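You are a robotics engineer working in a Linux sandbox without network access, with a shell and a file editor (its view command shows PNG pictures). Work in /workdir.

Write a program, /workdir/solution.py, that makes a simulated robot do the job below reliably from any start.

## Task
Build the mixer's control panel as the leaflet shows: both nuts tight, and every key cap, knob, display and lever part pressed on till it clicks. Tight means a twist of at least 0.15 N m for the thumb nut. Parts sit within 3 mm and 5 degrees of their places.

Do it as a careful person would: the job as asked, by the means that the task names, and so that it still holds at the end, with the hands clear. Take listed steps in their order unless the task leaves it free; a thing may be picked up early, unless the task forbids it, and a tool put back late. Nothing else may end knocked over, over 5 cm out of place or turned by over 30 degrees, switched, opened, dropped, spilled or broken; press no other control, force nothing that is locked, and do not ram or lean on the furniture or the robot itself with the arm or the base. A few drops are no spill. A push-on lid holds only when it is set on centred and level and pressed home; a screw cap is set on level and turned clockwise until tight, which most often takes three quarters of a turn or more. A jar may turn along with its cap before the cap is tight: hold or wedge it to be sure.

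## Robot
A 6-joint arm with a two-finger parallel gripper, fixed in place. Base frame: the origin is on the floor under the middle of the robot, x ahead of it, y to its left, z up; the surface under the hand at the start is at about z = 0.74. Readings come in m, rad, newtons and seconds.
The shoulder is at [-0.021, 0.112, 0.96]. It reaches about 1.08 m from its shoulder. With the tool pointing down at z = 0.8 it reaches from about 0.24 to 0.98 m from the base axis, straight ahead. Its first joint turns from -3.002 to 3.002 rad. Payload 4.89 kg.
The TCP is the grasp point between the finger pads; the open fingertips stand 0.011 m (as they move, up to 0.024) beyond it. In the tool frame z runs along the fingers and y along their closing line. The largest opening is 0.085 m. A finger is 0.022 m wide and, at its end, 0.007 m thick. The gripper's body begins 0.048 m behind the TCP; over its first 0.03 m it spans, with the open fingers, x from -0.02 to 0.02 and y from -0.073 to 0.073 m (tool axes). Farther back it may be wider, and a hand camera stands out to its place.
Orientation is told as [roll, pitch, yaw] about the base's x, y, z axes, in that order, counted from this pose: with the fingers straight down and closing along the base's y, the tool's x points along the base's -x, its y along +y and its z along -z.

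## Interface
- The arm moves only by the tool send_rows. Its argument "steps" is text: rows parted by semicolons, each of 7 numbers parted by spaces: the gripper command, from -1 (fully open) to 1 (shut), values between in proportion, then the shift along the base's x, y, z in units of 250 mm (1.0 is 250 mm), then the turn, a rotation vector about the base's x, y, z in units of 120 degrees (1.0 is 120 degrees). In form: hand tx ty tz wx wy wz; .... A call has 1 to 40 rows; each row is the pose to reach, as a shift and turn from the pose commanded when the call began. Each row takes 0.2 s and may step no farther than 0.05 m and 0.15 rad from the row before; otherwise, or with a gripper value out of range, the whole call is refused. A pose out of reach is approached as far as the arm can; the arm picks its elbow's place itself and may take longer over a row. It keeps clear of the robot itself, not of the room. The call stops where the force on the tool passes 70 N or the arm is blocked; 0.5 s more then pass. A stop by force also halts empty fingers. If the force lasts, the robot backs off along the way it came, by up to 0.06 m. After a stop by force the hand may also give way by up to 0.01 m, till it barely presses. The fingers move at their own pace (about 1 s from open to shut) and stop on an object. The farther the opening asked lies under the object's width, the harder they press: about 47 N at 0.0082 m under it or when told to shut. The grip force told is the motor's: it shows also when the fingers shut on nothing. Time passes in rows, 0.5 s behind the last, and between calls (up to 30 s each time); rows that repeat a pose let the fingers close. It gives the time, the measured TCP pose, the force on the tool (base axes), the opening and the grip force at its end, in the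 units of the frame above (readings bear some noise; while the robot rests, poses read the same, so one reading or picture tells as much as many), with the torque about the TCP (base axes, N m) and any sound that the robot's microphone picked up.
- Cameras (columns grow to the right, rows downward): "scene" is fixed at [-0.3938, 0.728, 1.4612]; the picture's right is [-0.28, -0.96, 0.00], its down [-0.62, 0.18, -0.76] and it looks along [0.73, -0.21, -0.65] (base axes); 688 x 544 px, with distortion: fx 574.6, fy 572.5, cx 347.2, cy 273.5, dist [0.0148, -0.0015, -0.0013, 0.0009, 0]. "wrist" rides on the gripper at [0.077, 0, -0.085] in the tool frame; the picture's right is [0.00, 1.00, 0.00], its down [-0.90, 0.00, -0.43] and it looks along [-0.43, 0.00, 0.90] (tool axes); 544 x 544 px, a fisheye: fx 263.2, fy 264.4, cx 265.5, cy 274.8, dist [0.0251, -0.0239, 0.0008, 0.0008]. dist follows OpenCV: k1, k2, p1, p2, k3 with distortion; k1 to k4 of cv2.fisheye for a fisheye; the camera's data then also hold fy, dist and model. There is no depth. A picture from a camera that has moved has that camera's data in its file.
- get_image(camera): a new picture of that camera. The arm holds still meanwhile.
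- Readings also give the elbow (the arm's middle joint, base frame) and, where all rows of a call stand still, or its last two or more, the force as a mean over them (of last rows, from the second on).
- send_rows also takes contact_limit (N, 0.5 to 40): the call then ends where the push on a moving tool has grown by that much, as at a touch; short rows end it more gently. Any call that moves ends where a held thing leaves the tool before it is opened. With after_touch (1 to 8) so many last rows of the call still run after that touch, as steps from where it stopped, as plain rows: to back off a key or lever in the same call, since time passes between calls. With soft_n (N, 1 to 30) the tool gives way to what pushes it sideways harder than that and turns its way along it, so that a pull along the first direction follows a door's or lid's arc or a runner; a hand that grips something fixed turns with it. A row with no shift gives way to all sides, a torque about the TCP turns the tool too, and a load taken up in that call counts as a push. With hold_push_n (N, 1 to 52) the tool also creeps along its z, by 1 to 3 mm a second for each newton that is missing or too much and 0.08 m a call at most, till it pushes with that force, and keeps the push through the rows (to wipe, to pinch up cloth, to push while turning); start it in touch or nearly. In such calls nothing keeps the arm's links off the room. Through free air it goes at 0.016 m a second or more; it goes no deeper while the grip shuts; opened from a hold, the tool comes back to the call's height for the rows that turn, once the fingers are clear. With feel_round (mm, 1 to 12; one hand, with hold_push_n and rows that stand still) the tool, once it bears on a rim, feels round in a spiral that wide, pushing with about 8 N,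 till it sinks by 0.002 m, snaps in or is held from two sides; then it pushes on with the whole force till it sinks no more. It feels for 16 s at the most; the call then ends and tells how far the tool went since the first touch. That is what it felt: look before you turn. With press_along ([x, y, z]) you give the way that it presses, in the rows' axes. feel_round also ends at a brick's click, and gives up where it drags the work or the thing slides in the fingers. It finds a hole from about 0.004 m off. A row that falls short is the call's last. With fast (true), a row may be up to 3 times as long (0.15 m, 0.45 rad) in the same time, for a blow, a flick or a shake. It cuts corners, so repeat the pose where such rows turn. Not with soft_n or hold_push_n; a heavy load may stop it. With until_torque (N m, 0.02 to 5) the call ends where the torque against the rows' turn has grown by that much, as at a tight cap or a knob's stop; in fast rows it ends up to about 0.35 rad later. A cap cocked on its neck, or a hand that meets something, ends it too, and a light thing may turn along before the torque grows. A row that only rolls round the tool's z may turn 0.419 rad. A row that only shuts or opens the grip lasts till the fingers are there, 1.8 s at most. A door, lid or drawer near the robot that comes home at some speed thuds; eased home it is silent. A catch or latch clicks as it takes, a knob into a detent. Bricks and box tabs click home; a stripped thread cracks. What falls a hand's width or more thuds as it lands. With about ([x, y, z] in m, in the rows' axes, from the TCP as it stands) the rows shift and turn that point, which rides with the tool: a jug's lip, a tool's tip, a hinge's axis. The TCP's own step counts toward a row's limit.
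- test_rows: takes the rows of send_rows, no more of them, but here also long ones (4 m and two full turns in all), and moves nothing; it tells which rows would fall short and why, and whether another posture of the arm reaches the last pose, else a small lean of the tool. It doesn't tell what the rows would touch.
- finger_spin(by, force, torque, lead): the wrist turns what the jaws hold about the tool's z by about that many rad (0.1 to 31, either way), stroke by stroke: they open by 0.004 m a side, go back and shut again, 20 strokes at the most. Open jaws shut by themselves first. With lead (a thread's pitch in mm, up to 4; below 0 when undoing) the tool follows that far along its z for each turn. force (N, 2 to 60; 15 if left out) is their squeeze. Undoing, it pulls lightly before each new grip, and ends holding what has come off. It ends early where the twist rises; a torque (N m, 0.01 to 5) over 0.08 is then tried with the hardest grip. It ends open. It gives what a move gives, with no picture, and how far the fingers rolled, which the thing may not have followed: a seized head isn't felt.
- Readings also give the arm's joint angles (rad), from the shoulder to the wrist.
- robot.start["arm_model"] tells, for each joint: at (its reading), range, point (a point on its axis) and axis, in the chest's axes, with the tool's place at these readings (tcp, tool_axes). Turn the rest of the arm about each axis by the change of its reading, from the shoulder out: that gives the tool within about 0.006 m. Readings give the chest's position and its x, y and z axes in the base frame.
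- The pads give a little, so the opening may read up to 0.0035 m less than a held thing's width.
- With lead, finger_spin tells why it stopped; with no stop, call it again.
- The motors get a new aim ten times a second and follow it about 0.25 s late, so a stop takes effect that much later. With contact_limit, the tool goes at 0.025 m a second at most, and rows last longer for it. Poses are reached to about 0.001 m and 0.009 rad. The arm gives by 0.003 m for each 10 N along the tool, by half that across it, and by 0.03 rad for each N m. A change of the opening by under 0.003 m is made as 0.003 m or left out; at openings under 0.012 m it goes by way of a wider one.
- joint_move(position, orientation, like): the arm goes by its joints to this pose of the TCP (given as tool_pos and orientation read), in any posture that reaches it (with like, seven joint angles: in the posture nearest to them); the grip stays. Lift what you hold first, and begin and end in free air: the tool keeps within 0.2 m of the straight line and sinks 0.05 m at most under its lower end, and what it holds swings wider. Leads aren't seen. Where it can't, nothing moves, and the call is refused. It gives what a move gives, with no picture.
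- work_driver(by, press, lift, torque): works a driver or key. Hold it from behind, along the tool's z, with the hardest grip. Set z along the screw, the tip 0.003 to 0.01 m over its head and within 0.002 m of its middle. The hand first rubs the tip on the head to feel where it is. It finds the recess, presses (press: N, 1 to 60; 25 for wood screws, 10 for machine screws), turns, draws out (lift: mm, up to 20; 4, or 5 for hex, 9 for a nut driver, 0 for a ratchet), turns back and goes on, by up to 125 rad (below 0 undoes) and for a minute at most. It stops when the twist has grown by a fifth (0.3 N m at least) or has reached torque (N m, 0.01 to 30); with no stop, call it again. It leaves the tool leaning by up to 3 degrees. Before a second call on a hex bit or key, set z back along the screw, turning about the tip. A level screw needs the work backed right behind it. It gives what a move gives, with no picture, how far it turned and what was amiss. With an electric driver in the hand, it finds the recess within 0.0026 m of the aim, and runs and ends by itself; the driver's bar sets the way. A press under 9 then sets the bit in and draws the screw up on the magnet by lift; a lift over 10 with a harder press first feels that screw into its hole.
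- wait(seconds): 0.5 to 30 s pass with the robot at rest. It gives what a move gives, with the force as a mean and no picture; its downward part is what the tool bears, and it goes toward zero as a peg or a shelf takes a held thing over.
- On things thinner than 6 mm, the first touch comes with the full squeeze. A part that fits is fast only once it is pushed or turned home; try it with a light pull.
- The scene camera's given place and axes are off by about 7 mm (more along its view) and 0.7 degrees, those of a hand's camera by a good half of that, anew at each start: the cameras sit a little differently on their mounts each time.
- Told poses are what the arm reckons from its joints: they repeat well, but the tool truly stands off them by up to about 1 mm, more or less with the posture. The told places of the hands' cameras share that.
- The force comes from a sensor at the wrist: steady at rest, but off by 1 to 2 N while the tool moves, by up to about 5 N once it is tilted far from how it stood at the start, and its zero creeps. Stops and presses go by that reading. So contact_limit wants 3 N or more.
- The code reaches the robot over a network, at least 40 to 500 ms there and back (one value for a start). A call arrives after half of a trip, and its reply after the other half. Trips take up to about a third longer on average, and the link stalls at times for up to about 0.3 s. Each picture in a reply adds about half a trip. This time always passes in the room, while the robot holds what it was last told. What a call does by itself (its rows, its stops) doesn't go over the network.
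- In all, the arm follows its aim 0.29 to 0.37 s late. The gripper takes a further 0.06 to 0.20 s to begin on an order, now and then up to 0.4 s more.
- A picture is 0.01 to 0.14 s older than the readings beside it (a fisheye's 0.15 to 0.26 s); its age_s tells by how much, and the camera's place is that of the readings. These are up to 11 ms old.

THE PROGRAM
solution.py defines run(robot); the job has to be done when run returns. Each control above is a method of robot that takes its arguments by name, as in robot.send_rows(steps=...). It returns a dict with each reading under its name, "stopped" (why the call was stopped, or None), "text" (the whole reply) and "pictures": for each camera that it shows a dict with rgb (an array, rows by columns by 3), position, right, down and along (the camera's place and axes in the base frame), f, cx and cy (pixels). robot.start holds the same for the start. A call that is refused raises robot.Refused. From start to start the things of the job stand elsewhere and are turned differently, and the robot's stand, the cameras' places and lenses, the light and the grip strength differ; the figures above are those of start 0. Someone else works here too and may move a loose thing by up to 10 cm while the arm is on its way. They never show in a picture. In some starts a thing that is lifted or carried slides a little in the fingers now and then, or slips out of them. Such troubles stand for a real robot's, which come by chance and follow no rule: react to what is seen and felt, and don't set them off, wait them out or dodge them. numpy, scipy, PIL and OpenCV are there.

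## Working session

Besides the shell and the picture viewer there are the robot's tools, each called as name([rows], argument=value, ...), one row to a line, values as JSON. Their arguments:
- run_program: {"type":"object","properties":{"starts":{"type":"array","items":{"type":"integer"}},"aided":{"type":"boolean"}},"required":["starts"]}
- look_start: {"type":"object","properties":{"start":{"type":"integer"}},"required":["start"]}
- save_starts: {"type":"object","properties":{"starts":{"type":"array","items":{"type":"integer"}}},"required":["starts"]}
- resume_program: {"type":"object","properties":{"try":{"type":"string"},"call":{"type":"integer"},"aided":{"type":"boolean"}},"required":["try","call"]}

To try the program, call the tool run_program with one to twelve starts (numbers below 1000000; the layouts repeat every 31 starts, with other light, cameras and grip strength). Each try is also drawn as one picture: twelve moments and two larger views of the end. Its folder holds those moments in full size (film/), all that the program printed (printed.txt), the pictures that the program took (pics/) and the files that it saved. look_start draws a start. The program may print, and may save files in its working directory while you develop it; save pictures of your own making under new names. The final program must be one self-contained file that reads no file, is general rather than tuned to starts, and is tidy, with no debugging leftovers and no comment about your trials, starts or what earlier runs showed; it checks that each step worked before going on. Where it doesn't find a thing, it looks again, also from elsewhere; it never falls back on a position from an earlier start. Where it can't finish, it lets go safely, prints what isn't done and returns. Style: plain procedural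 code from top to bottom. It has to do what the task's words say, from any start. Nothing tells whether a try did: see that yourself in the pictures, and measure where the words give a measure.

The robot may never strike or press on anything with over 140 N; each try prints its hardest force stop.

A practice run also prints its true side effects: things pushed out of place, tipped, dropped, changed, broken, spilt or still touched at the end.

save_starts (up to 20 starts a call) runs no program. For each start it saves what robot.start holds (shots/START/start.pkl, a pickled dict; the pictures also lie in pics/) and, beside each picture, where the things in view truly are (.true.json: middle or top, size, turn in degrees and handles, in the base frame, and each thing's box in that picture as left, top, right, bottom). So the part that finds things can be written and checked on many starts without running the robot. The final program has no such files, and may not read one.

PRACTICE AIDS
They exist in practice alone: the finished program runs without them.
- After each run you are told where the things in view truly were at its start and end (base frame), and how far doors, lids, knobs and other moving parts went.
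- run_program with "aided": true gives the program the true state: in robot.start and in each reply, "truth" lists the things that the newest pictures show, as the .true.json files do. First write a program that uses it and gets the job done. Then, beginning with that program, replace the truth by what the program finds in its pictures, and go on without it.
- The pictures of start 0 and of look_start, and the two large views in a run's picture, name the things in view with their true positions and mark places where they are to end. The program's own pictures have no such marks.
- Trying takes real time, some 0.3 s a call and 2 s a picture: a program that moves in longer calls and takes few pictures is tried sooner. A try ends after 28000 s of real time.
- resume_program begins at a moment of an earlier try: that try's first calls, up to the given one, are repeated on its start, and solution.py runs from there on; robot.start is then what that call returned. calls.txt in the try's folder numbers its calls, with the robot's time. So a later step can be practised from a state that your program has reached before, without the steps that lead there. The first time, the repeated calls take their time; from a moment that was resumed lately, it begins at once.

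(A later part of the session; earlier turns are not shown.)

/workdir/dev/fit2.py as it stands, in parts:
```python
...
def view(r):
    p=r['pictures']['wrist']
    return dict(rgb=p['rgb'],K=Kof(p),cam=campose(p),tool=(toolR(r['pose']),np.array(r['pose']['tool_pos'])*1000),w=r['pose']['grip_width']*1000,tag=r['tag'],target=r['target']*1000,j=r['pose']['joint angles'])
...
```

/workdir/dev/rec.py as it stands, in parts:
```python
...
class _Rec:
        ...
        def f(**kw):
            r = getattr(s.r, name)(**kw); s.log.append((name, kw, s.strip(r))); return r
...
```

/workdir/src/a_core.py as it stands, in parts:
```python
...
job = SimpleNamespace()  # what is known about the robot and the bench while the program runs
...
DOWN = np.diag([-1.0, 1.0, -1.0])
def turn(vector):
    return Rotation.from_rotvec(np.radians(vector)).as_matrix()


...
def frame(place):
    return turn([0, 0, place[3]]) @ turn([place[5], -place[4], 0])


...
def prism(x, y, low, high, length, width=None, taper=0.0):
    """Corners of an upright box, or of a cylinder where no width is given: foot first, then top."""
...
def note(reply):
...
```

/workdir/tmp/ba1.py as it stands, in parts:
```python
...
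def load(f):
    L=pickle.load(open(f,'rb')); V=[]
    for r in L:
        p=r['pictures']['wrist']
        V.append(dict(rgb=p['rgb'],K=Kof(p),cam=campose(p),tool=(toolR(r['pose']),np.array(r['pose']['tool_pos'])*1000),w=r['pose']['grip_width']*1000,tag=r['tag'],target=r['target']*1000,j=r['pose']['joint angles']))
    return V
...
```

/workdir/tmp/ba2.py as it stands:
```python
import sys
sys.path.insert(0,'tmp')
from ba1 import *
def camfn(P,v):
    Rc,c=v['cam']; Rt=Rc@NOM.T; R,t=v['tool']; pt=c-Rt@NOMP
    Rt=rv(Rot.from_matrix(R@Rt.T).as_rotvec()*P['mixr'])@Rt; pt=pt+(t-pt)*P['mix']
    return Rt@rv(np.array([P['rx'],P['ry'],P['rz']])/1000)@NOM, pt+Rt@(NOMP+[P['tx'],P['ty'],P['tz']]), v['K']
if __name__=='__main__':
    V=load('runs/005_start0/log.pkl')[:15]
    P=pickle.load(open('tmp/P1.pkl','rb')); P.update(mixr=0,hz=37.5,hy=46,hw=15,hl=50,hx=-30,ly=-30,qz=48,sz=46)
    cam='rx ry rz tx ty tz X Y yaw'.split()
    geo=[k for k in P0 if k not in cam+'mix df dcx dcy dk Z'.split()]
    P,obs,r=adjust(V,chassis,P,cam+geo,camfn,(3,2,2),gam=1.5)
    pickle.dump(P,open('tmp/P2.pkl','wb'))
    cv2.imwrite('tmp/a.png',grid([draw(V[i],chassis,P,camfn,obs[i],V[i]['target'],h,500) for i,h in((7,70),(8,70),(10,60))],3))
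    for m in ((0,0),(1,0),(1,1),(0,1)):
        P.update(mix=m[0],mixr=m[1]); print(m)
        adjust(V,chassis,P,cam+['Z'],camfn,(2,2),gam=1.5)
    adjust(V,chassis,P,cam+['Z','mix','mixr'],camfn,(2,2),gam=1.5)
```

run_program(starts=[42,57,56,50,43,49])

```text
start 42: the program ran to its end; ended at 26 s after 18 calls; force stops 0; side effects: none; picture: runs/013_start42/film.png
truly, at the start (base frame, m): panel chassis middle [0.556, 0.547, 0.764], turned -53.0 degrees; face plate middle [0.341, 0.915, 0.756], turned 144.0 degrees; thumb nut middle [0.458, 0.37, 0.748], turned 128.0 degrees; thumb nut middle [0.798, 0.243, 0.748], turned 64.0 degrees; red key cap middle [0.318, 0.63, 0.747], turned -84.0 degrees; red key cap middle [0.263, 0.679, 0.747], turned 28.0 degrees; red key cap middle [0.296, 0.577, 0.747], turned -152.0 degrees; red key cap middle [0.389, 0.658, 0.747], turned -26.0 degrees; green key cap middle [0.746, 0.226, 0.747], turned -170.0 degrees; green key cap middle [0.948, 0.56, 0.747], turned -9.0 degrees; green key cap middle [0.703, 0.648, 0.747], turned 85.0 degrees; green key cap middle [0.39, 0.479, 0.747], turned -167.0 degrees; white key cap middle [0.752, 0.481, 0.747], turned -83.0 degrees; yellow key cap middle [0.763, 0.588, 0.747], turned 91.0 degrees; blue key cap middle [0.61, 0.675, 0.747], turned 106.0 degrees; audio knob middle [0.502, 0.793, 0.749], turned -149.0 degrees
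truly, at the end (base frame, m): panel chassis middle [0.556, 0.547, 0.764], turned -53.0 degrees; face plate middle [0.341, 0.915, 0.756], turned 144.0 degrees; thumb nut middle [0.458, 0.37, 0.748], turned 128.0 degrees; thumb nut middle [0.798, 0.243, 0.748], turned 64.0 degrees; red key cap middle [0.318, 0.63, 0.747], turned -84.0 degrees; red key cap middle [0.263, 0.679, 0.747], turned 28.0 degrees; red key cap middle [0.296, 0.577, 0.747], turned -152.0 degrees; red key cap middle [0.389, 0.658, 0.747], turned -26.0 degrees; green key cap middle [0.746, 0.226, 0.747], turned -170.0 degrees; green key cap middle [0.948, 0.56, 0.747], turned -9.0 degrees; green key cap middle [0.703, 0.648, 0.747], turned 85.0 degrees; green key cap middle [0.39, 0.479, 0.747], turned -167.0 degrees; white key cap middle [0.752, 0.481, 0.747], turned -83.0 degrees; yellow key cap middle [0.763, 0.588, 0.747], turned 91.0 degrees; blue key cap middle [0.61, 0.675, 0.747], turned 106.0 degrees; audio knob middle [0.502, 0.793, 0.749], turned -149.0 degrees
calls 19 real s 30

start 57: the program ran to its end; ended at 27 s after 18 calls; force stops 0; side effects: none; picture: runs/013_start57/film.png
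truly, at the start (base frame, m): panel chassis middle [0.619, 0.561, 0.764], turned -151.0 degrees; face plate middle [0.418, 0.858, 0.756], turned -43.0 degrees; thumb nut middle [0.929, 0.435, 0.748], turned -38.0 degrees; thumb nut middle [0.839, 0.263, 0.748], turned 92.0 degrees; red key cap middle [0.343, 0.55, 0.747], turned -97.0 degrees; red key cap middle [0.469, 0.437, 0.747], turned -122.0 degrees; red key cap middle [0.326, 0.724, 0.747], turned 125.0 degrees; red key cap middle [0.381, 0.639, 0.747], turned -86.0 degrees; green key cap middle [0.812, 0.516, 0.747], turned -62.0 degrees; green key cap middle [0.792, 0.655, 0.747], turned -87.0 degrees; green key cap middle [0.642, 0.371, 0.747], turned -163.0 degrees; green key cap middle [0.768, 0.437, 0.747], turned -39.0 degrees; white key cap middle [0.853, 0.21, 0.747], turned 43.0 degrees; yellow key cap middle [0.607, 0.325, 0.747], turned 2.0 degrees; blue key cap middle [1.024, 0.38, 0.747], turned 175.0 degrees; audio knob middle [0.54, 0.366, 0.749], turned 0.0 degrees
truly, at the end (base frame, m): panel chassis middle [0.619, 0.561, 0.764], turned -151.0 degrees; face plate middle [0.418, 0.858, 0.756], turned -43.0 degrees; thumb nut middle [0.929, 0.435, 0.748], turned -38.0 degrees; thumb nut middle [0.839, 0.263, 0.748], turned 92.0 degrees; red key cap middle [0.343, 0.55, 0.747], turned -97.0 degrees; red key cap middle [0.469, 0.437, 0.747], turned -122.0 degrees; red key cap middle [0.326, 0.724, 0.747], turned 125.0 degrees; red key cap middle [0.381, 0.639, 0.747], turned -86.0 degrees; green key cap middle [0.812, 0.516, 0.747], turned -62.0 degrees; green key cap middle [0.792, 0.655, 0.747], turned -87.0 degrees; green key cap middle [0.642, 0.371, 0.747], turned -163.0 degrees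; green key cap middle [0.768, 0.437, 0.747], turned -39.0 degrees; white key cap middle [0.853, 0.21, 0.747], turned 43.0 degrees; yellow key cap middle [0.607, 0.325, 0.747], turned 2.0 degrees; blue key cap middle [1.024, 0.38, 0.747], turned 175.0 degrees; audio knob middle [0.54, 0.366, 0.749], turned 0.0 degrees
calls 19 real s 30

start 56: the program ran to its end; ended at 24 s after 18 calls; force stops 0; side effects: none; picture: runs/013_start56/film.png
truly, at the start (base frame, m): panel chassis middle [0.548, 0.514, 0.764], turned 129.0 degrees; face plate middle [0.343, 0.802, 0.756], turned -42.0 degrees; thumb nut middle [0.763, 0.509, 0.748], turned 140.0 degrees; thumb nut middle [0.927, 0.543, 0.748], turned 137.0 degrees; red key cap middle [0.226, 0.629, 0.747], turned -103.0 degrees; red key cap middle [0.154, 0.735, 0.747], turned 156.0 degrees; red key cap middle [0.233, 0.715, 0.747], turned 142.0 degrees; red key cap middle [0.662, 0.619, 0.747], turned 140.0 degrees; green key cap middle [0.722, 0.281, 0.747], turned -136.0 degrees; green key cap middle [0.765, 0.319, 0.747], turned -179.0 degrees; green key cap middle [0.603, 0.652, 0.747], turned 154.0 degrees; green key cap middle [0.546, 0.758, 0.747], turned -123.0 degrees; white key cap middle [0.641, 0.341, 0.747], turned 140.0 degrees; yellow key cap middle [0.832, 0.523, 0.747], turned 4.0 degrees; blue key cap middle [0.679, 0.378, 0.747], turned -92.0 degrees; audio knob middle [0.354, 0.474, 0.749], turned 73.0 degrees
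truly, at the end (base frame, m): panel chassis middle [0.548, 0.514, 0.764], turned 129.0 degrees; face plate middle [0.343, 0.802, 0.756], turned -42.0 degrees; thumb nut middle [0.763, 0.509, 0.748], turned 140.0 degrees; thumb nut middle [0.927, 0.543, 0.748], turned 137.0 degrees; red key cap middle [0.226, 0.629, 0.747], turned -103.0 degrees; red key cap middle [0.154, 0.735, 0.747], turned 156.0 degrees; red key cap middle [0.233, 0.715, 0.747], turned 142.0 degrees; red key cap middle [0.662, 0.619, 0.747], turned 140.0 degrees; green key cap middle [0.722, 0.281, 0.747], turned -136.0 degrees; green key cap middle [0.765, 0.319, 0.747], turned -179.0 degrees; green key cap middle [0.603, 0.652, 0.747], turned 154.0 degrees; green key cap middle [0.546, 0.758, 0.747], turned -123.0 degrees; white key cap middle [0.641, 0.341, 0.747], turned 140.0 degrees; yellow key cap middle [0.832, 0.523, 0.747], turned 4.0 degrees; blue key cap middle [0.679, 0.378, 0.747], turned -92.0 degrees; audio knob middle [0.354, 0.474, 0.749], turned 73.0 degrees
calls 19 real s 29

start 50: the program ran to its end; ended at 24 s after 18 calls; force stops 0; side effects: none; picture: runs/013_start50/film.png
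truly, at the start (base frame, m): panel chassis middle [0.501, 0.43, 0.764], turned -52.0 degrees; face plate middle [0.322, 0.743, 0.756], turned -46.0 degrees; thumb nut middle [0.641, 0.507, 0.748], turned 152.0 degrees; thumb nut middle [0.619, 0.271, 0.748], turned -100.0 degrees; red key cap middle [0.107, 0.621, 0.747], turned 62.0 degrees; red key cap middle [0.195, 0.626, 0.747], turned -20.0 degrees; red key cap middle [0.114, 0.705, 0.747], turned -39.0 degrees; red key cap middle [0.2, 0.69, 0.747], turned -120.0 degrees; green key cap middle [0.739, 0.368, 0.747], turned 172.0 degrees; green key cap middle [0.787, 0.389, 0.747], turned -136.0 degrees; green key cap middle [0.568, 0.221, 0.747], turned -130.0 degrees; green key cap middle [0.7, 0.086, 0.747], turned 33.0 degrees; white key cap middle [0.597, 0.164, 0.747], turned -130.0 degrees; yellow key cap middle [0.934, 0.456, 0.747], turned -131.0 degrees; blue key cap middle [0.469, 0.285, 0.747], turned -169.0 degrees; audio knob middle [0.4, 0.353, 0.749], turned -96.0 degrees
truly, at the end (base frame, m): panel chassis middle [0.501, 0.43, 0.764], turned -52.0 degrees; face plate middle [0.322, 0.743, 0.756], turned -46.0 degrees; thumb nut middle [0.641, 0.507, 0.748], turned 152.0 degrees; thumb nut middle [0.619, 0.271, 0.748], turned -100.0 degrees; red key cap middle [0.107, 0.621, 0.747], turned 62.0 degrees; red key cap middle [0.195, 0.626, 0.747], turned -20.0 degrees; red key cap middle [0.114, 0.705, 0.747], turned -39.0 degrees; red key cap middle [0.2, 0.69, 0.747], turned -120.0 degrees; green key cap middle [0.739, 0.368, 0.747], turned 172.0 degrees; green key cap middle [0.787, 0.389, 0.747], turned -136.0 degrees; green key cap middle [0.568, 0.221, 0.747], turned -130.0 degrees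; green key cap middle [0.7, 0.086, 0.747], turned 33.0 degrees; white key cap middle [0.597, 0.164, 0.747], turned -130.0 degrees; yellow key cap middle [0.934, 0.456, 0.747], turned -131.0 degrees; blue key cap middle [0.469, 0.285, 0.747], turned -169.0 degrees; audio knob middle [0.4, 0.353, 0.749], turned -96.0 degrees
calls 19 real s 28

start 43: the program ran to its end; ended at 27 s after 18 calls; force stops 0; side effects: none; picture: runs/013_start43/film.png
truly, at the start (base frame, m): panel chassis middle [0.553, 0.541, 0.764], turned -133.0 degrees; face plate middle [0.248, 0.868, 0.756], turned -47.0 degrees; thumb nut middle [0.559, 0.764, 0.748], turned 174.0 degrees; thumb nut middle [0.622, 0.305, 0.748], turned -85.0 degrees; red key cap middle [0.295, 0.545, 0.747], turned 38.0 degrees; red key cap middle [0.151, 0.71, 0.747], turned -35.0 degrees; red key cap middle [0.11, 0.813, 0.747], turned -103.0 degrees; red key cap middle [0.333, 0.618, 0.747], turned 26.0 degrees; green key cap middle [0.76, 0.329, 0.747], turned 7.0 degrees; green key cap middle [0.803, 0.441, 0.747], turned -162.0 degrees; green key cap middle [0.551, 0.288, 0.747], turned 55.0 degrees; green key cap middle [0.871, 0.459, 0.747], turned -140.0 degrees; white key cap middle [0.35, 0.704, 0.747], turned 7.0 degrees; yellow key cap middle [0.776, 0.518, 0.747], turned -31.0 degrees; blue key cap middle [0.797, 0.373, 0.747], turned 105.0 degrees; audio knob middle [0.442, 0.894, 0.749], turned 103.0 degrees
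truly, at the end (base frame, m): panel chassis middle [0.553, 0.541, 0.764], turned -133.0 degrees; face plate middle [0.248, 0.868, 0.756], turned -47.0 degrees; thumb nut middle [0.559, 0.764, 0.748], turned 174.0 degrees; thumb nut middle [0.622, 0.305, 0.748], turned -85.0 degrees; red key cap middle [0.295, 0.545, 0.747], turned 38.0 degrees; red key cap middle [0.151, 0.71, 0.747], turned -35.0 degrees; red key cap middle [0.11, 0.813, 0.747], turned -103.0 degrees; red key cap middle [0.333, 0.618, 0.747], turned 26.0 degrees; green key cap middle [0.76, 0.329, 0.747], turned 7.0 degrees; green key cap middle [0.803, 0.441, 0.747], turned -162.0 degrees; green key cap middle [0.551, 0.288, 0.747], turned 55.0 degrees; green key cap middle [0.871, 0.459, 0.747], turned -140.0 degrees; white key cap middle [0.35, 0.704, 0.747], turned 7.0 degrees; yellow key cap middle [0.776, 0.518, 0.747], turned -31.0 degrees; blue key cap middle [0.797, 0.373, 0.747], turned 105.0 degrees; audio knob middle [0.442, 0.894, 0.749], turned 103.0 degrees
calls 19 real s 30

start 49: the program ran to its end; ended at 28 s after 18 calls; force stops 0; side effects: none; picture: runs/013_start49/film.png
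truly, at the start (base frame, m): panel chassis middle [0.495, 0.608, 0.764], turned -45.0 degrees; face plate middle [0.299, 0.951, 0.756], turned -36.0 degrees; thumb nut middle [0.674, 0.521, 0.748], turned 153.0 degrees; thumb nut middle [0.387, 0.449, 0.748], turned -140.0 degrees; red key cap middle [0.541, 0.839, 0.747], turned -2.0 degrees; red key cap middle [0.21, 0.84, 0.747], turned 57.0 degrees; red key cap middle [0.191, 0.653, 0.747], turned 13.0 degrees; red key cap middle [0.287, 0.638, 0.747], turned -134.0 degrees; green key cap middle [0.566, 0.403, 0.747], turned -175.0 degrees; green key cap middle [0.836, 0.489, 0.747], turned -133.0 degrees; green key cap middle [0.42, 0.47, 0.747], turned 133.0 degrees; green key cap middle [0.592, 0.239, 0.747], turned -67.0 degrees; white key cap middle [0.648, 0.434, 0.747], turned 103.0 degrees; yellow key cap middle [0.611, 0.352, 0.747], turned -131.0 degrees; blue key cap middle [0.712, 0.378, 0.747], turned -50.0 degrees; audio knob middle [0.681, 0.587, 0.749], turned 141.0 degrees
truly, at the end (base frame, m): panel chassis middle [0.495, 0.608, 0.764], turned -45.0 degrees; face plate middle [0.299, 0.951, 0.756], turned -36.0 degrees; thumb nut middle [0.674, 0.521, 0.748], turned 153.0 degrees; thumb nut middle [0.387, 0.449, 0.748], turned -140.0 degrees; red key cap middle [0.541, 0.839, 0.747], turned -2.0 degrees; red key cap middle [0.21, 0.84, 0.747], turned 57.0 degrees; red key cap middle [0.191, 0.653, 0.747], turned 13.0 degrees; red key cap middle [0.287, 0.638, 0.747], turned -134.0 degrees; green key cap middle [0.566, 0.403, 0.747], turned -175.0 degrees; green key cap middle [0.836, 0.489, 0.747], turned -133.0 degrees; green key cap middle [0.42, 0.47, 0.747], turned 133.0 degrees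; green key cap middle [0.592, 0.239, 0.747], turned -67.0 degrees; white key cap middle [0.648, 0.434, 0.747], turned 103.0 degrees; yellow key cap middle [0.611, 0.352, 0.747], turned -131.0 degrees; blue key cap middle [0.712, 0.378, 0.747], turned -50.0 degrees; audio knob middle [0.681, 0.587, 0.749], turned 141.0 degrees
calls 19 real s 31
```

```bash
cd /workdir; cat > src/b_cam.py <<'E'


# ------------------------------------------------------------------ the wrist camera

CAMERA_AT = np.array([77.0, 0.0, -85.0])
CAMERA_AXES = turn([0, -25.4, 0]) @ turn([0, 0, 90])


def reach_of_tips(opening):
    """How far the fingertips stand beyond the TCP."""
    return np.interp(opening, [0, 10, 20, 30, 45, 60, 85], [23.7, 24.2, 24.1, 23.5, 21.5, 18.9, 11])


def hand_solids(opening):
    """The gripper's outline in the tool's axes, drawn a little too large."""
    gap, tip = opening / 2 - 1.5, reach_of_tips(opening) + 2
    solids = [prism(0, 0, -100, -45, 46, 130)]
    for side in (1, -1):
        finger = (gap, tip), (gap + 11, tip), (gap, tip - 42), (gap + 18, tip - 42)
        link = (gap - 4, tip - 40), (gap + 22, tip - 36), (0, -55), (70, -55), (gap + 38, -35)
        solids.append(np.array([[x, side * y, z] for x in (-13, 13) for y, z in finger]))
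        solids.append(np.array([[x, side * y, z] for x in (-20, 20) for y, z in link]))
    return solids


def to_pixels(lens, rays):
    across = np.hypot(rays[..., 0], rays[..., 1]) + 1e-9
    angle = np.arctan2(across, rays[..., 2])
    scale = angle * np.polyval([*lens[:3:-1], 1], angle**2) / across
    return rays[..., :2] * scale[..., None] * lens[:2] + lens[2:4]


def clear_pixels(lens, shape, opening):
    """Where a picture shows the room rather than the gripper or the lens's dark rim."""
    mask = np.zeros(shape, np.uint8)
    cv2.circle(mask, (int(lens[2]), int(lens[3])), int(lens[0]), 1, -1)
    mask[:4] = mask[-4:] = mask[:, :4] = mask[:, -4:] = 0
    for corners in hand_solids(opening):
        points = np.linspace(corners[:, None], corners[None], 6).reshape(-1, 3)
        outline = cv2.convexHull(to_pixels(lens, (points - CAMERA_AT) @ CAMERA_AXES).astype(np.int32))
        cv2.fillConvexPoly(mask, outline, 0)
    return mask


def shoot():
    """A picture with the hand's pose: the mean of the told one and the one that the camera's data give."""
    picture = job.robot.get_image(camera="wrist")["pictures"]["wrist"]
    lens = np.array([picture["f"], picture["fy"], picture["cx"], picture["cy"], *picture["dist"]])
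    told = np.stack([picture["right"], picture["down"], picture["along"]], 1) @ CAMERA_AXES.T
    axes = Rotation.from_matrix([told, frame(job.pose) @ DOWN]).mean().as_matrix()
    point = (1000 * np.array(picture["position"]) - told @ CAMERA_AT + job.pose[:3]) / 2
    image = picture["rgb"].astype(np.float32)
    return SimpleNamespace(image=image, lens=lens, axes=axes, point=point, pose=job.pose.copy(),
                           clear=clear_pixels(lens, image.shape[:2], job.width))


def camera(view, mount=None):
    """The camera's axes and position, corrected for how it sits on its mount."""
    mount = job.mount if mount is None else mount
    return view.axes @ turn(mount[3:]) @ CAMERA_AXES, view.point + view.axes @ (CAMERA_AT + mount[:3])


def project(view, points, mount=None):
    axes, eye = camera(view, mount)
    return to_pixels(view.lens, (points - eye) @ axes)


def lookup(image, pixels, method=cv2.INTER_LINEAR):
    pixels = pixels.astype(np.float32)
    return cv2.remap(image, pixels[..., 0], pixels[..., 1], method)


def level_grid(centre, half, step, height):
    ticks = np.arange(-round(half / step), round(half / step) + 1) * step
    x, y = np.meshgrid(centre[0] + ticks, centre[1] + ticks)
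    return np.dstack([x, y, np.full_like(x, height)])


def flatten(view, grid):
    """The picture laid onto a grid of points, and how finely it shows each of them (0 where hidden)."""
    pixels = project(view, grid)
    rays = camera(view)[1] - grid
    fineness = lookup(view.clear, pixels, cv2.INTER_NEAREST) * view.lens[0] * np.abs(rays[..., 2]) / (rays**2).sum(-1)
    return lookup(view.image, pixels, cv2.INTER_CUBIC), fineness.astype(np.float32)
E
cat > dev/off.py <<'E'
"""offline helpers: exec after the src files"""
import pickle, glob, json, time
def loadlog(path):
    L=pickle.load(open(path+'/log.pkl','rb'))
    return L
def unpack(r):
    r=dict(r); r['pictures']={k:{**v,'rgb':cv2.imdecode(v['rgb'],1)} for k,v in r['pictures'].items()}; return r
def views_of(path,which=None):
    L=loadlog(path); out=[]
    job.sounds=''; job.mount=np.zeros(6); job.table=740.; job.shoulder=np.array([60.,0,960])
    for i,(name,kw,r) in enumerate(L):
        if name=='get_image':
            if kw['camera']!='wrist' or (which is not None and i not in which): continue
            job.robot=SimpleNamespace(get_image=lambda camera:unpack(r),log=L[:i+1]); v=shoot(); v.call=i; v.width=job.width; v.told=r['pictures']['wrist']; out.append(v)
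        elif 'tool_pos' in r: note(r)
    return out
def truth(path):
    s=int(path.split('start')[-1])%31; th={}
    for c in ('scene','wrist'):
        for t in json.load(open(f'/workdir/shots/{s}/pics/000_{c}.true.json'))['things']: th[(t['name'],tuple(t['centre']))]=t
    return [(t['name'],np.array(t['centre'])*1000,t['yaw']) for t in th.values()]
def grid(ims,c):
    ims=list(ims); h=max(i.shape[0] for i in ims); w=max(i.shape[1] for i in ims)
    ims=[np.pad(i,((0,h-i.shape[0]),(0,w-i.shape[1]),(0,0))) for i in ims]
    while len(ims)%c: ims.append(np.zeros_like(ims[0]))
    return np.vstack([np.hstack(ims[i:i+c]) for i in range(0,len(ims),c)])
def show(im,name='a'): cv2.imwrite(f'/workdir/tmp/{name}.png',np.clip(im,0,255).astype('u1')[:,:,::-1])
def dbg(*a): print(' '.join(str(np.round(x, 2).tolist()) if isinstance(x, (np.ndarray, float, np.floating)) else str(x) for x in a))
E
cat > dev/o.sh <<'E'
cd /workdir; cat src/*.py dev/off.py - > tmp/_o$$.py; python3 tmp/_o$$.py; rm tmp/_o$$.py
E
chmod +x dev/o.sh; dev/o.sh <<'E'
print(CAMERA_AXES.round(3))
for p in sorted(glob.glob('runs/013*')):
    V=views_of(p); d=[]
    for v in V:
        t=v.told; told=np.stack([t["right"], t["down"], t["along"]], 1) @ CAMERA_AXES.T; R=frame(v.pose)@DOWN
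        d.append([*((1000*np.array(t['position'])-R@CAMERA_AT-v.pose[:3])@R), *Rotation.from_matrix(R.T@told).as_rotvec()*1000])
    print(p,np.mean(d,0).round(2),np.std(d,0).round(2))
V=views_of('runs/013_start57')
ims=[v.image*(0.6+0.4*v.clear[...,None])+ (1-v.clear[...,None])*[40,0,40] for v in V]
show(grid(ims,4))
E
```

```text
[[ 0.    -0.903 -0.429]
 [ 1.     0.     0.   ]
 [ 0.    -0.429  0.903]]
runs/013_start42 [-0.37 -0.84 -1.04  1.08 -0.91  1.01] [0.5  0.23 0.28 0.64 1.06 0.9 ]
runs/013_start43 [-1.11  0.51 -0.73 -0.37 -1.83  1.59] [0.25 0.42 0.14 0.49 0.38 0.54]
runs/013_start49 [-0.24 -0.65 -1.07 -0.07 -0.43 -0.54] [0.52 0.19 0.15 0.74 0.59 0.45]
runs/013_start50 [ 0.63  0.01 -1.25  1.4  -0.82  0.71] [0.23 0.52 0.17 0.81 0.67 0.32]
runs/013_start56 [ 1.13  0.56 -0.01  1.   -1.92  0.09] [0.24 0.67 0.24 0.45 0.55 0.54]
runs/013_start57 [ 0.35  0.45 -0.99 -0.8  -1.3   0.3 ] [0.26 0.48 0.08 0.72 0.91 0.96]
```

View /workdir/tmp/a.png

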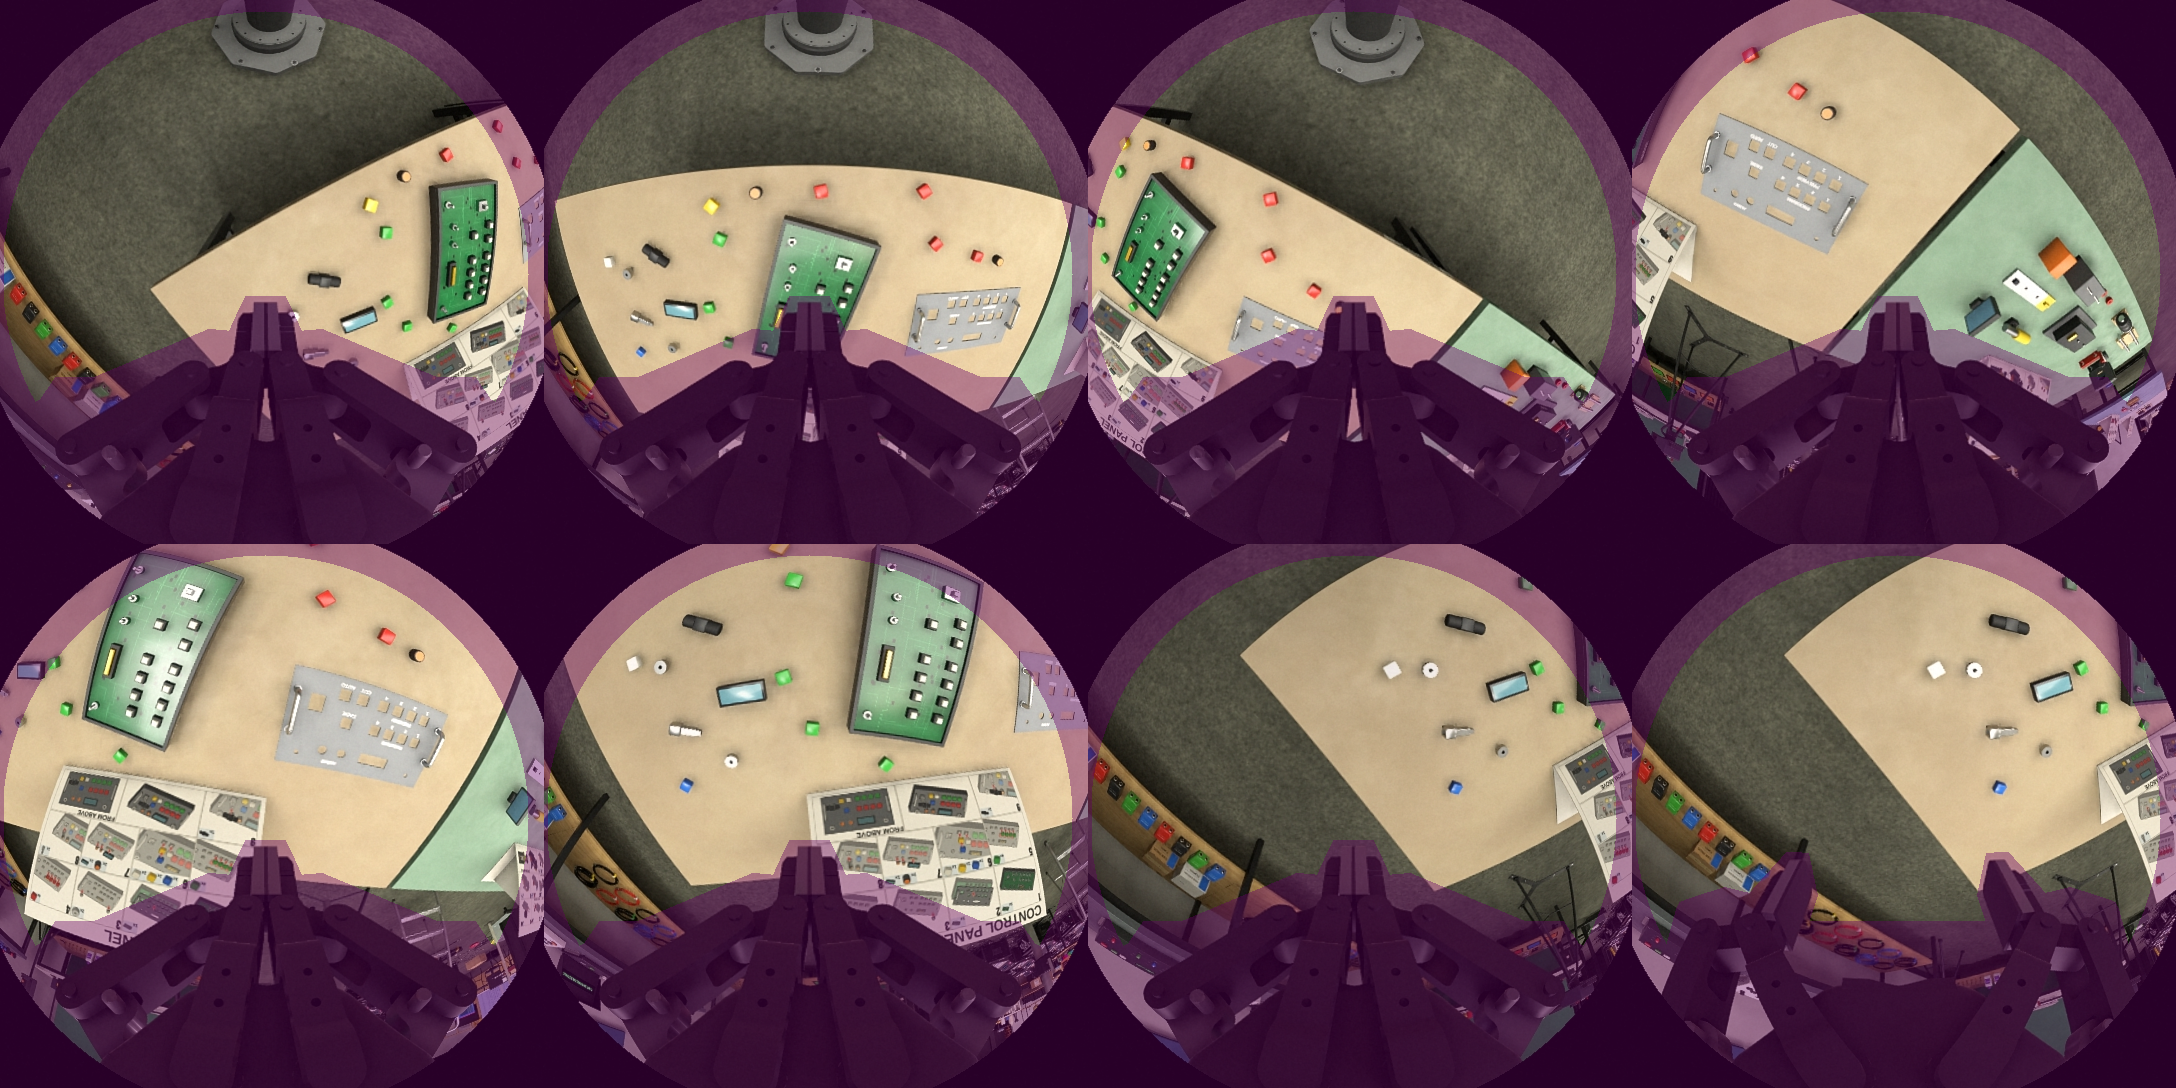

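```bash
cd /workdir; cat tmp/ba3.py | head -40; echo ------; cat tmp/ba5.py; dev/o.sh <<'E'
ims=[]
for p in sorted(glob.glob('runs/013*'))[:6]:
    V=views_of(p)[:7]
    g=level_grid([0,0],700,1.5,752)[280:800]; g[...,1]+=760-110+60; g=g@turn([0,0,-45]).T
    F=[flatten(v,g) for v in V]; w=np.array([f[1] for f in F])**12+1e-20
    ims.append(((np.array([f[0] for f in F])*w[...,None]).sum(0)/w.sum(0)[...,None])[::-1])
show(grid(ims,2))
E
```

```text
import sys
sys.path.insert(0,'tmp')
from ba2 import *
V=load('runs/005_start0/log.pkl')
P=pickle.load(open('tmp/P2.pkl','rb')); C={**{k:P[k] for k in 'df dcx dcy dk'.split()},'rx': -0.71, 'ry': -1.95, 'rz': -2.65, 'tx': -1.55, 'ty': -0.41, 'tz': 2.86,'mix':.5,'mixr':.5,'Z':739.4}
def place(P,E,B=None):
    R=Rz(np.radians(P['yaw']))@rv([0,np.radians(P.get('pitch',0)),0]); t=np.array([P['X'],P['Y'],P['Z']])
    return [(V@R.T+t,m) for V,m in E],[V@R.T+t for V in (B if B is not None else [V for V,_ in E])]
def along(V,z): return V[:,[2,0,1]]+[0,0,z]
def alongy(V): return V[:,[0,2,1]]
def plate(P,v):
    t=P['t']; E=[(prism(0,0,0,t,P['L'],P['W']),'far')]
    E+=[(prism(x,y,0,t,P['k'],P['k']),'hole') for x,y in [(x,y) for x in(-95,-67,-39,-11) for y in(-8,-52)]+[(41,-8),(26,-52),(56,-52)]]
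    E+=[(prism(-30,P['dy'],0,t,P['dl'],P['dw']),'hole'),(prism(P['lx'],P['ly'],0,t,P['ll'],P['lw']),'hole')]
    E+=[(prism(x,P['sy'],0,t,P['sd']),'hole') for x in(32,66)]+[(prism(x,58,0,t,P['ud']),'hole') for x in(-108,108)]
    H=[]
    for s in(1,-1):
        H+=[(alongy(prism(s*P['hx'],P['hz'],P['h1']+5,P['h2']-5,P['hd'])),'sil')]+[(prism(s*P['hx'],y,t+2,P['hz']-5,P['hd']),'sil') for y in(P['h1'],P['h2'])]
    return place(P,E+H,[V for V,_ in H])
def cap(P,v): return place(P,[(prism(0,0,0,P['h'],P['a'],P['a'],P['d']),'sil')])
def knob(P,v): return place(P,[(prism(0,0,0,P['h'],P['a'],top=P['b']),'sil-'),(prism(0,0,P['h'],P['h2'],P['c']),'top+')])
def nut(P,v): return place(P,[(prism(0,0,P['h0'],P['h'],P['a']),'both'),(prism(0,0,P['h']-.1,P['h'],P['c'],n=12),'top-')])
def disp(P,v): return place(P,[(prism(0,0,0,P['h'],P['a'],P['b']),'sil-'),(prism(0,0,P['h'],P['h2'],P['c'],P['d']),'top+')])
def grip(P,v): return place(P,[(prism(0,0,0,P['h'],P['a'],P['b']),'sil-'),(along(prism(0,0,-P['l']/2,P['l']/2,P['c']),P['h2']),'sil-')])
def stem(P,v): return place(P,[(along(prism(0,0,0,P['l1'],P['a'],P['a2']),P['a2']/2),'both'),(along(prism(0,0,P['l1'],P['l2'],P['b'],P['b2']),P['a2']/2),'both'),(along(prism(0,0,P['l2'],P['l3'],P['c'],P['c2']),P['a2']/2),'both')])
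def ortho(v,c,z,h=50,n=400):
    Rc,e,K=camfn(C,v); X,Y=np.meshgrid(np.linspace(-h,h,n),np.linspace(h,-h,n))
    uv=pix(K,(np.stack([X+c[0],Y+c[1],0*X+z],-1)-e)@Rc).astype('f4')
    return cv2.remap(v['rgb'][:,:,::-1],uv[...,0],uv[...,1],cv2.INTER_CUBIC)
if __name__=='__main__':
    cv2.imwrite('tmp/a.png',grid([ortho([v for v in V if v['tag']==n][0],[v for v in V if v['tag']==n][0]['target'],z) for n,z in(('knob',757),('stem',755),('grip',752),('disp',752))],4))
    print([[v for v in V if v['tag']==n][0]['target'] for n in('knob','stem','grip','disp')])
------
import sys
sys.path.insert(0,'tmp')
from ba3 import *
import ba3
def load2(f):
    L=pickle.load(open(f,'rb')); V=[]
    for r in L:
        if 'wrist' not in r['pictures']: continue
        p=r['pictures']['wrist']
        V.append(dict(rgb=p['rgb'],K=Kof(p),cam=campose(p),tool=(toolR(r['pose']),np.array(r['pose']['tool_pos'])*1000),w=r['pose']['grip_width']*1000,tag=r['tag'],target=r['target']*1000,j=r['pose']['joint angles']))
    return V
def place6(P,E,B=None):
    R=Rz(np.radians(P['yaw']))@rv([np.radians(P.get('roll',0)),np.radians(P.get('pitch',0)),0]); t=np.array([P['X'],P['Y'],P['Z']])
    return [(V@R.T+t,m) for V,m in E],[V@R.T+t for V in (B if B is not None else [V for V,_ in E])]
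ba3.place=place6
if __name__=='__main__':
    W=load2('runs/006_start0/log.pkl')
    P=pickle.load(open('tmp/P4.pkl','rb'))['pl']; P.update(roll=0,pitch=0,Z=740)
    P,obs,r=adjust(W[7:10],plate,P,'X Y yaw t L W k dy dl dw lx ly ll lw sy sd ud'.split(),camfn,(4,3,2),gam=1.5)
    P.update(Z=786,pitch=-1.5,X=267)
    P,obs,r=adjust(W[-1:],plate,P,'X Y Z yaw roll pitch'.split(),camfn,(6,4,3,2),gam=1.5)
    R=Rz(np.radians(P['yaw']))@rv([np.radians(P.get('roll',0)),np.radians(P.get('pitch',0)),0]); t=np.array([P['X'],P['Y'],P['Z']])
    Rt,pt=W[-1]['tool']
    print((Rt.T@R).round(5).tolist(),(Rt.T@(t-pt)).round(2).tolist())
```

View /workdir/tmp/a.png

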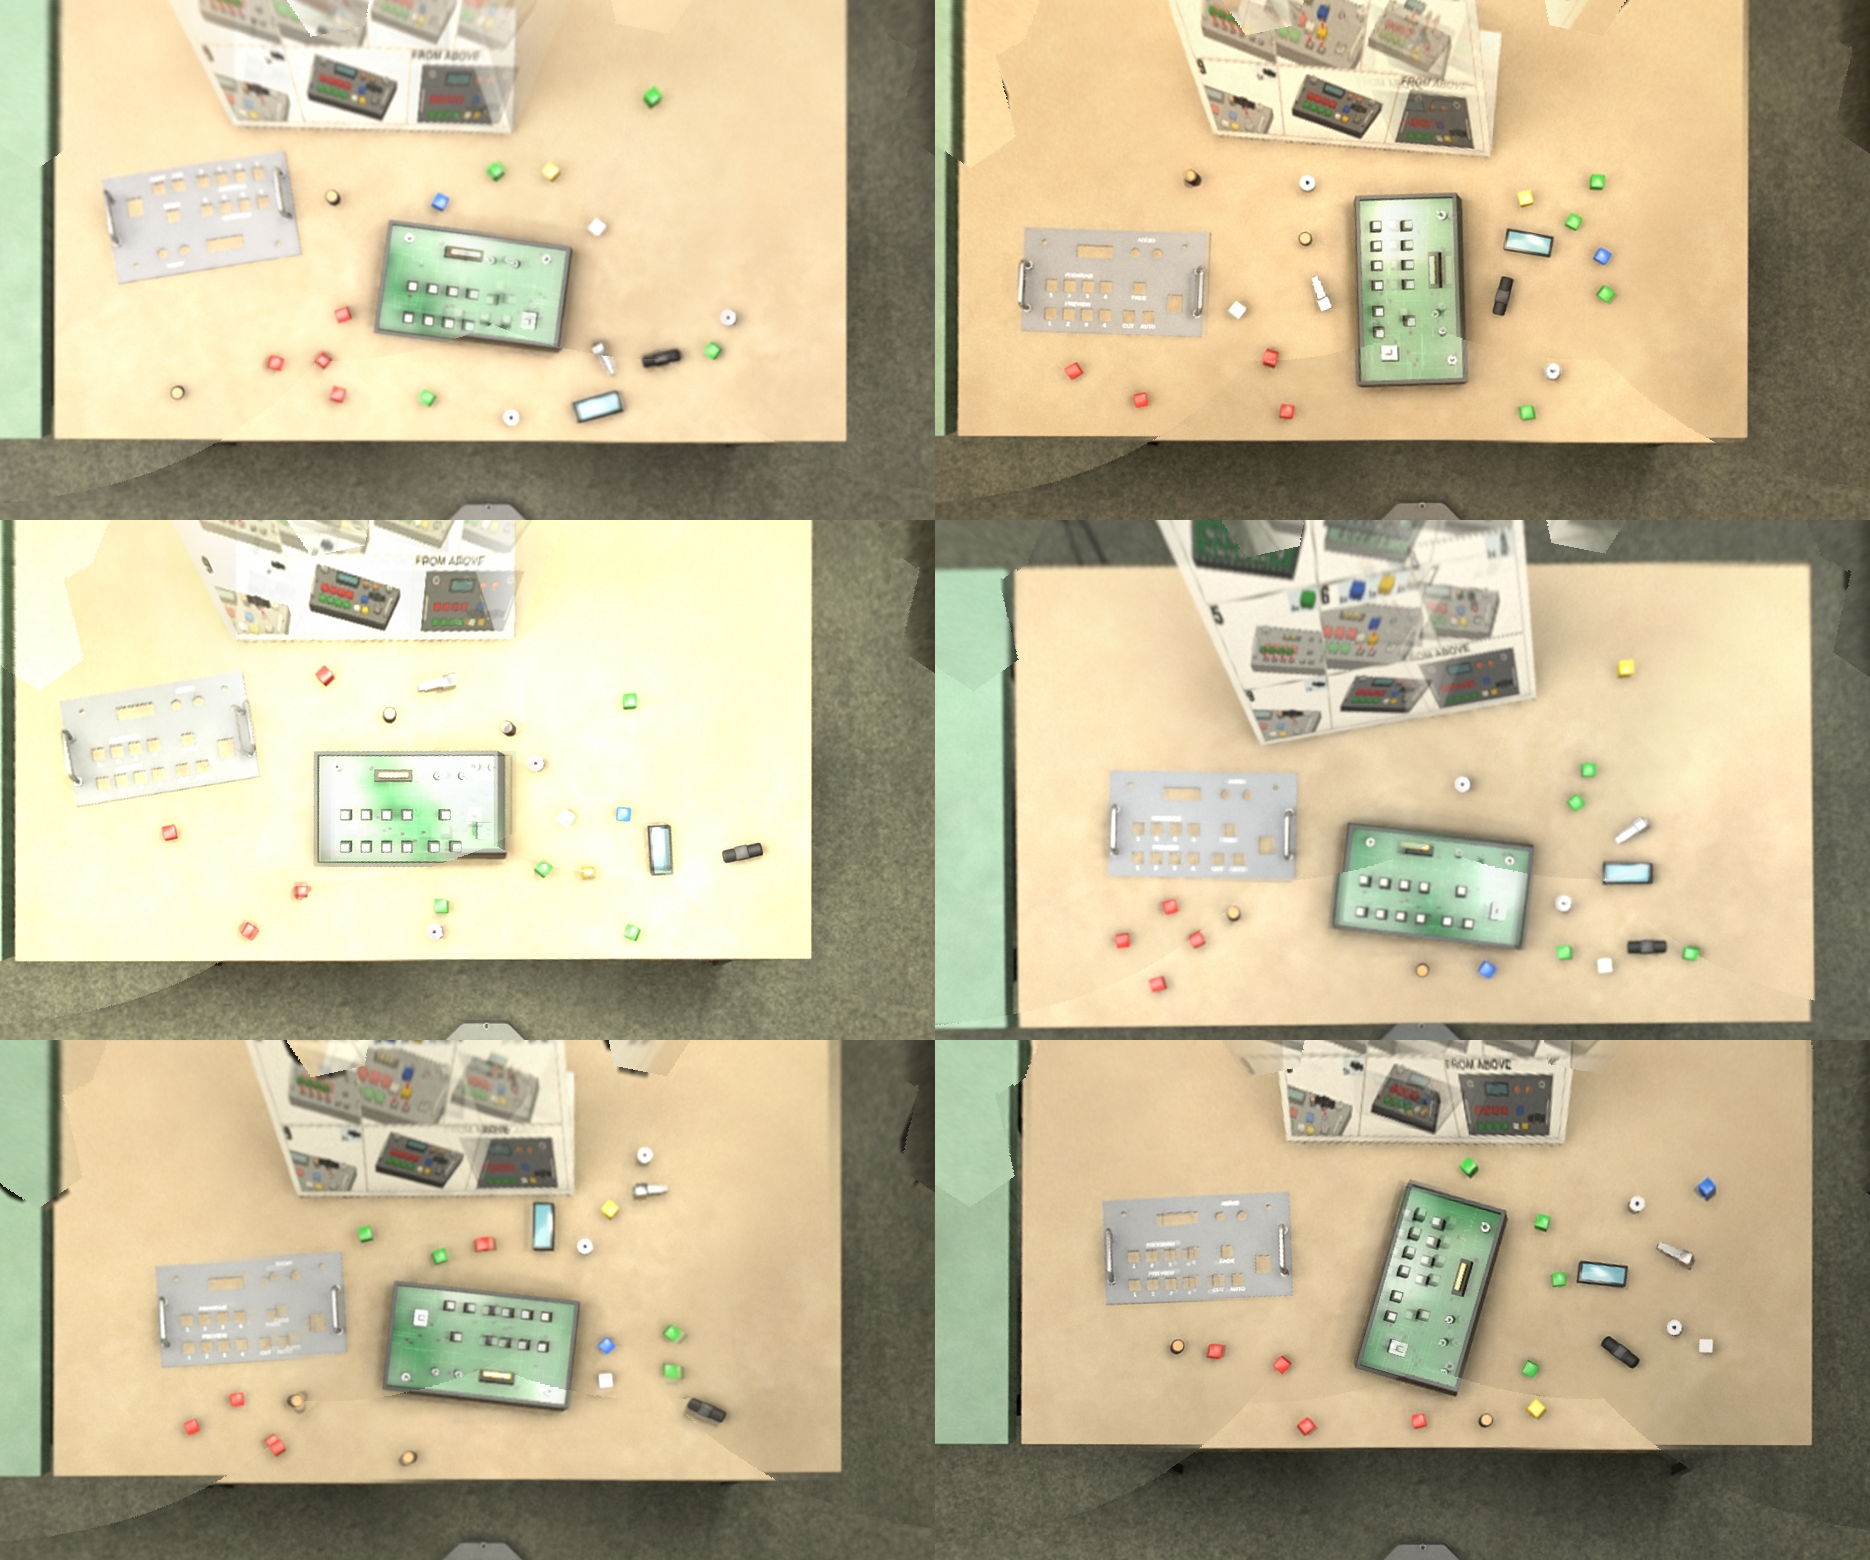

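```bash
cd /workdir; sed -n 1,30p tmp/ba2.py | cut -c1-260; dev/o.sh <<'E'
V=views_of('runs/013_start49'); 
ims=[v.image for v in V[:7]]+[unpack(loadlog('runs/013_start49')[0][2])['pictures']['scene']['rgb'][:,72:616].astype('f4')]
show(grid(ims,4))
for s in range(31):
    d=pickle.load(open(f'shots/{s}/start.pkl','rb')); im=d['pictures']['wrist']['rgb'].reshape(-1,3).astype(float)
    m=(im[:,0]>120)&(im[:,0]>im[:,2]+20)
    print(s,np.median(im[m],0).astype(int),round(m.mean(),2),int(im.mean()),end=' | ')
E
```

```text
import sys
sys.path.insert(0,'tmp')
from ba1 import *
def camfn(P,v):
    Rc,c=v['cam']; Rt=Rc@NOM.T; R,t=v['tool']; pt=c-Rt@NOMP
    Rt=rv(Rot.from_matrix(R@Rt.T).as_rotvec()*P['mixr'])@Rt; pt=pt+(t-pt)*P['mix']
    return Rt@rv(np.array([P['rx'],P['ry'],P['rz']])/1000)@NOM, pt+Rt@(NOMP+[P['tx'],P['ty'],P['tz']]), v['K']
if __name__=='__main__':
    V=load('runs/005_start0/log.pkl')[:15]
    P=pickle.load(open('tmp/P1.pkl','rb')); P.update(mixr=0,hz=37.5,hy=46,hw=15,hl=50,hx=-30,ly=-30,qz=48,sz=46)
    cam='rx ry rz tx ty tz X Y yaw'.split()
    geo=[k for k in P0 if k not in cam+'mix df dcx dcy dk Z'.split()]
    P,obs,r=adjust(V,chassis,P,cam+geo,camfn,(3,2,2),gam=1.5)
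    pickle.dump(P,open('tmp/P2.pkl','wb'))
    cv2.imwrite('tmp/a.png',grid([draw(V[i],chassis,P,camfn,obs[i],V[i]['target'],h,500) for i,h in((7,70),(8,70),(10,60))],3))
    for m in ((0,0),(1,0),(1,1),(0,1)):
        P.update(mix=m[0],mixr=m[1]); print(m)
        adjust(V,chassis,P,cam+['Z'],camfn,(2,2),gam=1.5)
    adjust(V,chassis,P,cam+['Z','mix','mixr'],camfn,(2,2),gam=1.5)
0 [217 187 138] 0.35 93 | 1 [233 213 162] 0.24 88 | 2 [225 188 141] 0.19 71 | 3 [202 177 137] 0.24 81 | 4 [219 193 154] 0.31 91 | 5 [243 224 176] 0.28 110 | 6 [251 214 164] 0.31 99 | 7 [215 200 150] 0.2 76 | 8 [221 194 146] 0.29 95 | 9 [225 188 144] 0.24 77 | 10 [254 208 156] 0.4 103 | 11 [204 184 145] 0.15 66 | 12 [210 192 155] 0.17 71 | 13 [207 185 150] 0.22 76 | 14 [228 209 168] 0.17 77 | 15 [194 172 135] 0.26 76 | 16 [222 199 158] 0.32 106 | 17 [223 196 146] 0.21 79 | 18 [228 218 183] 0.2 90 | 19 [238 214 165] 0.27 94 | 20 [224 196 149] 0.32 95 | 21 [218 187 146] 0.17 75 | 22 [236 207 167] 0.14 77 | 23 [209 183 144] 0.25 79 | 24 [254 237 187] 0.21 93 | 25 [245 226 182] 0.33 101 | 26 [239 211 167] 0.24 92 | 27 [215 192 150] 0.1 68 | 28 [234 211 167] 0.17 87 | 29 [190 176 137] 0.28 82 | 30 [207 202 165] 0.18 82 | 
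```

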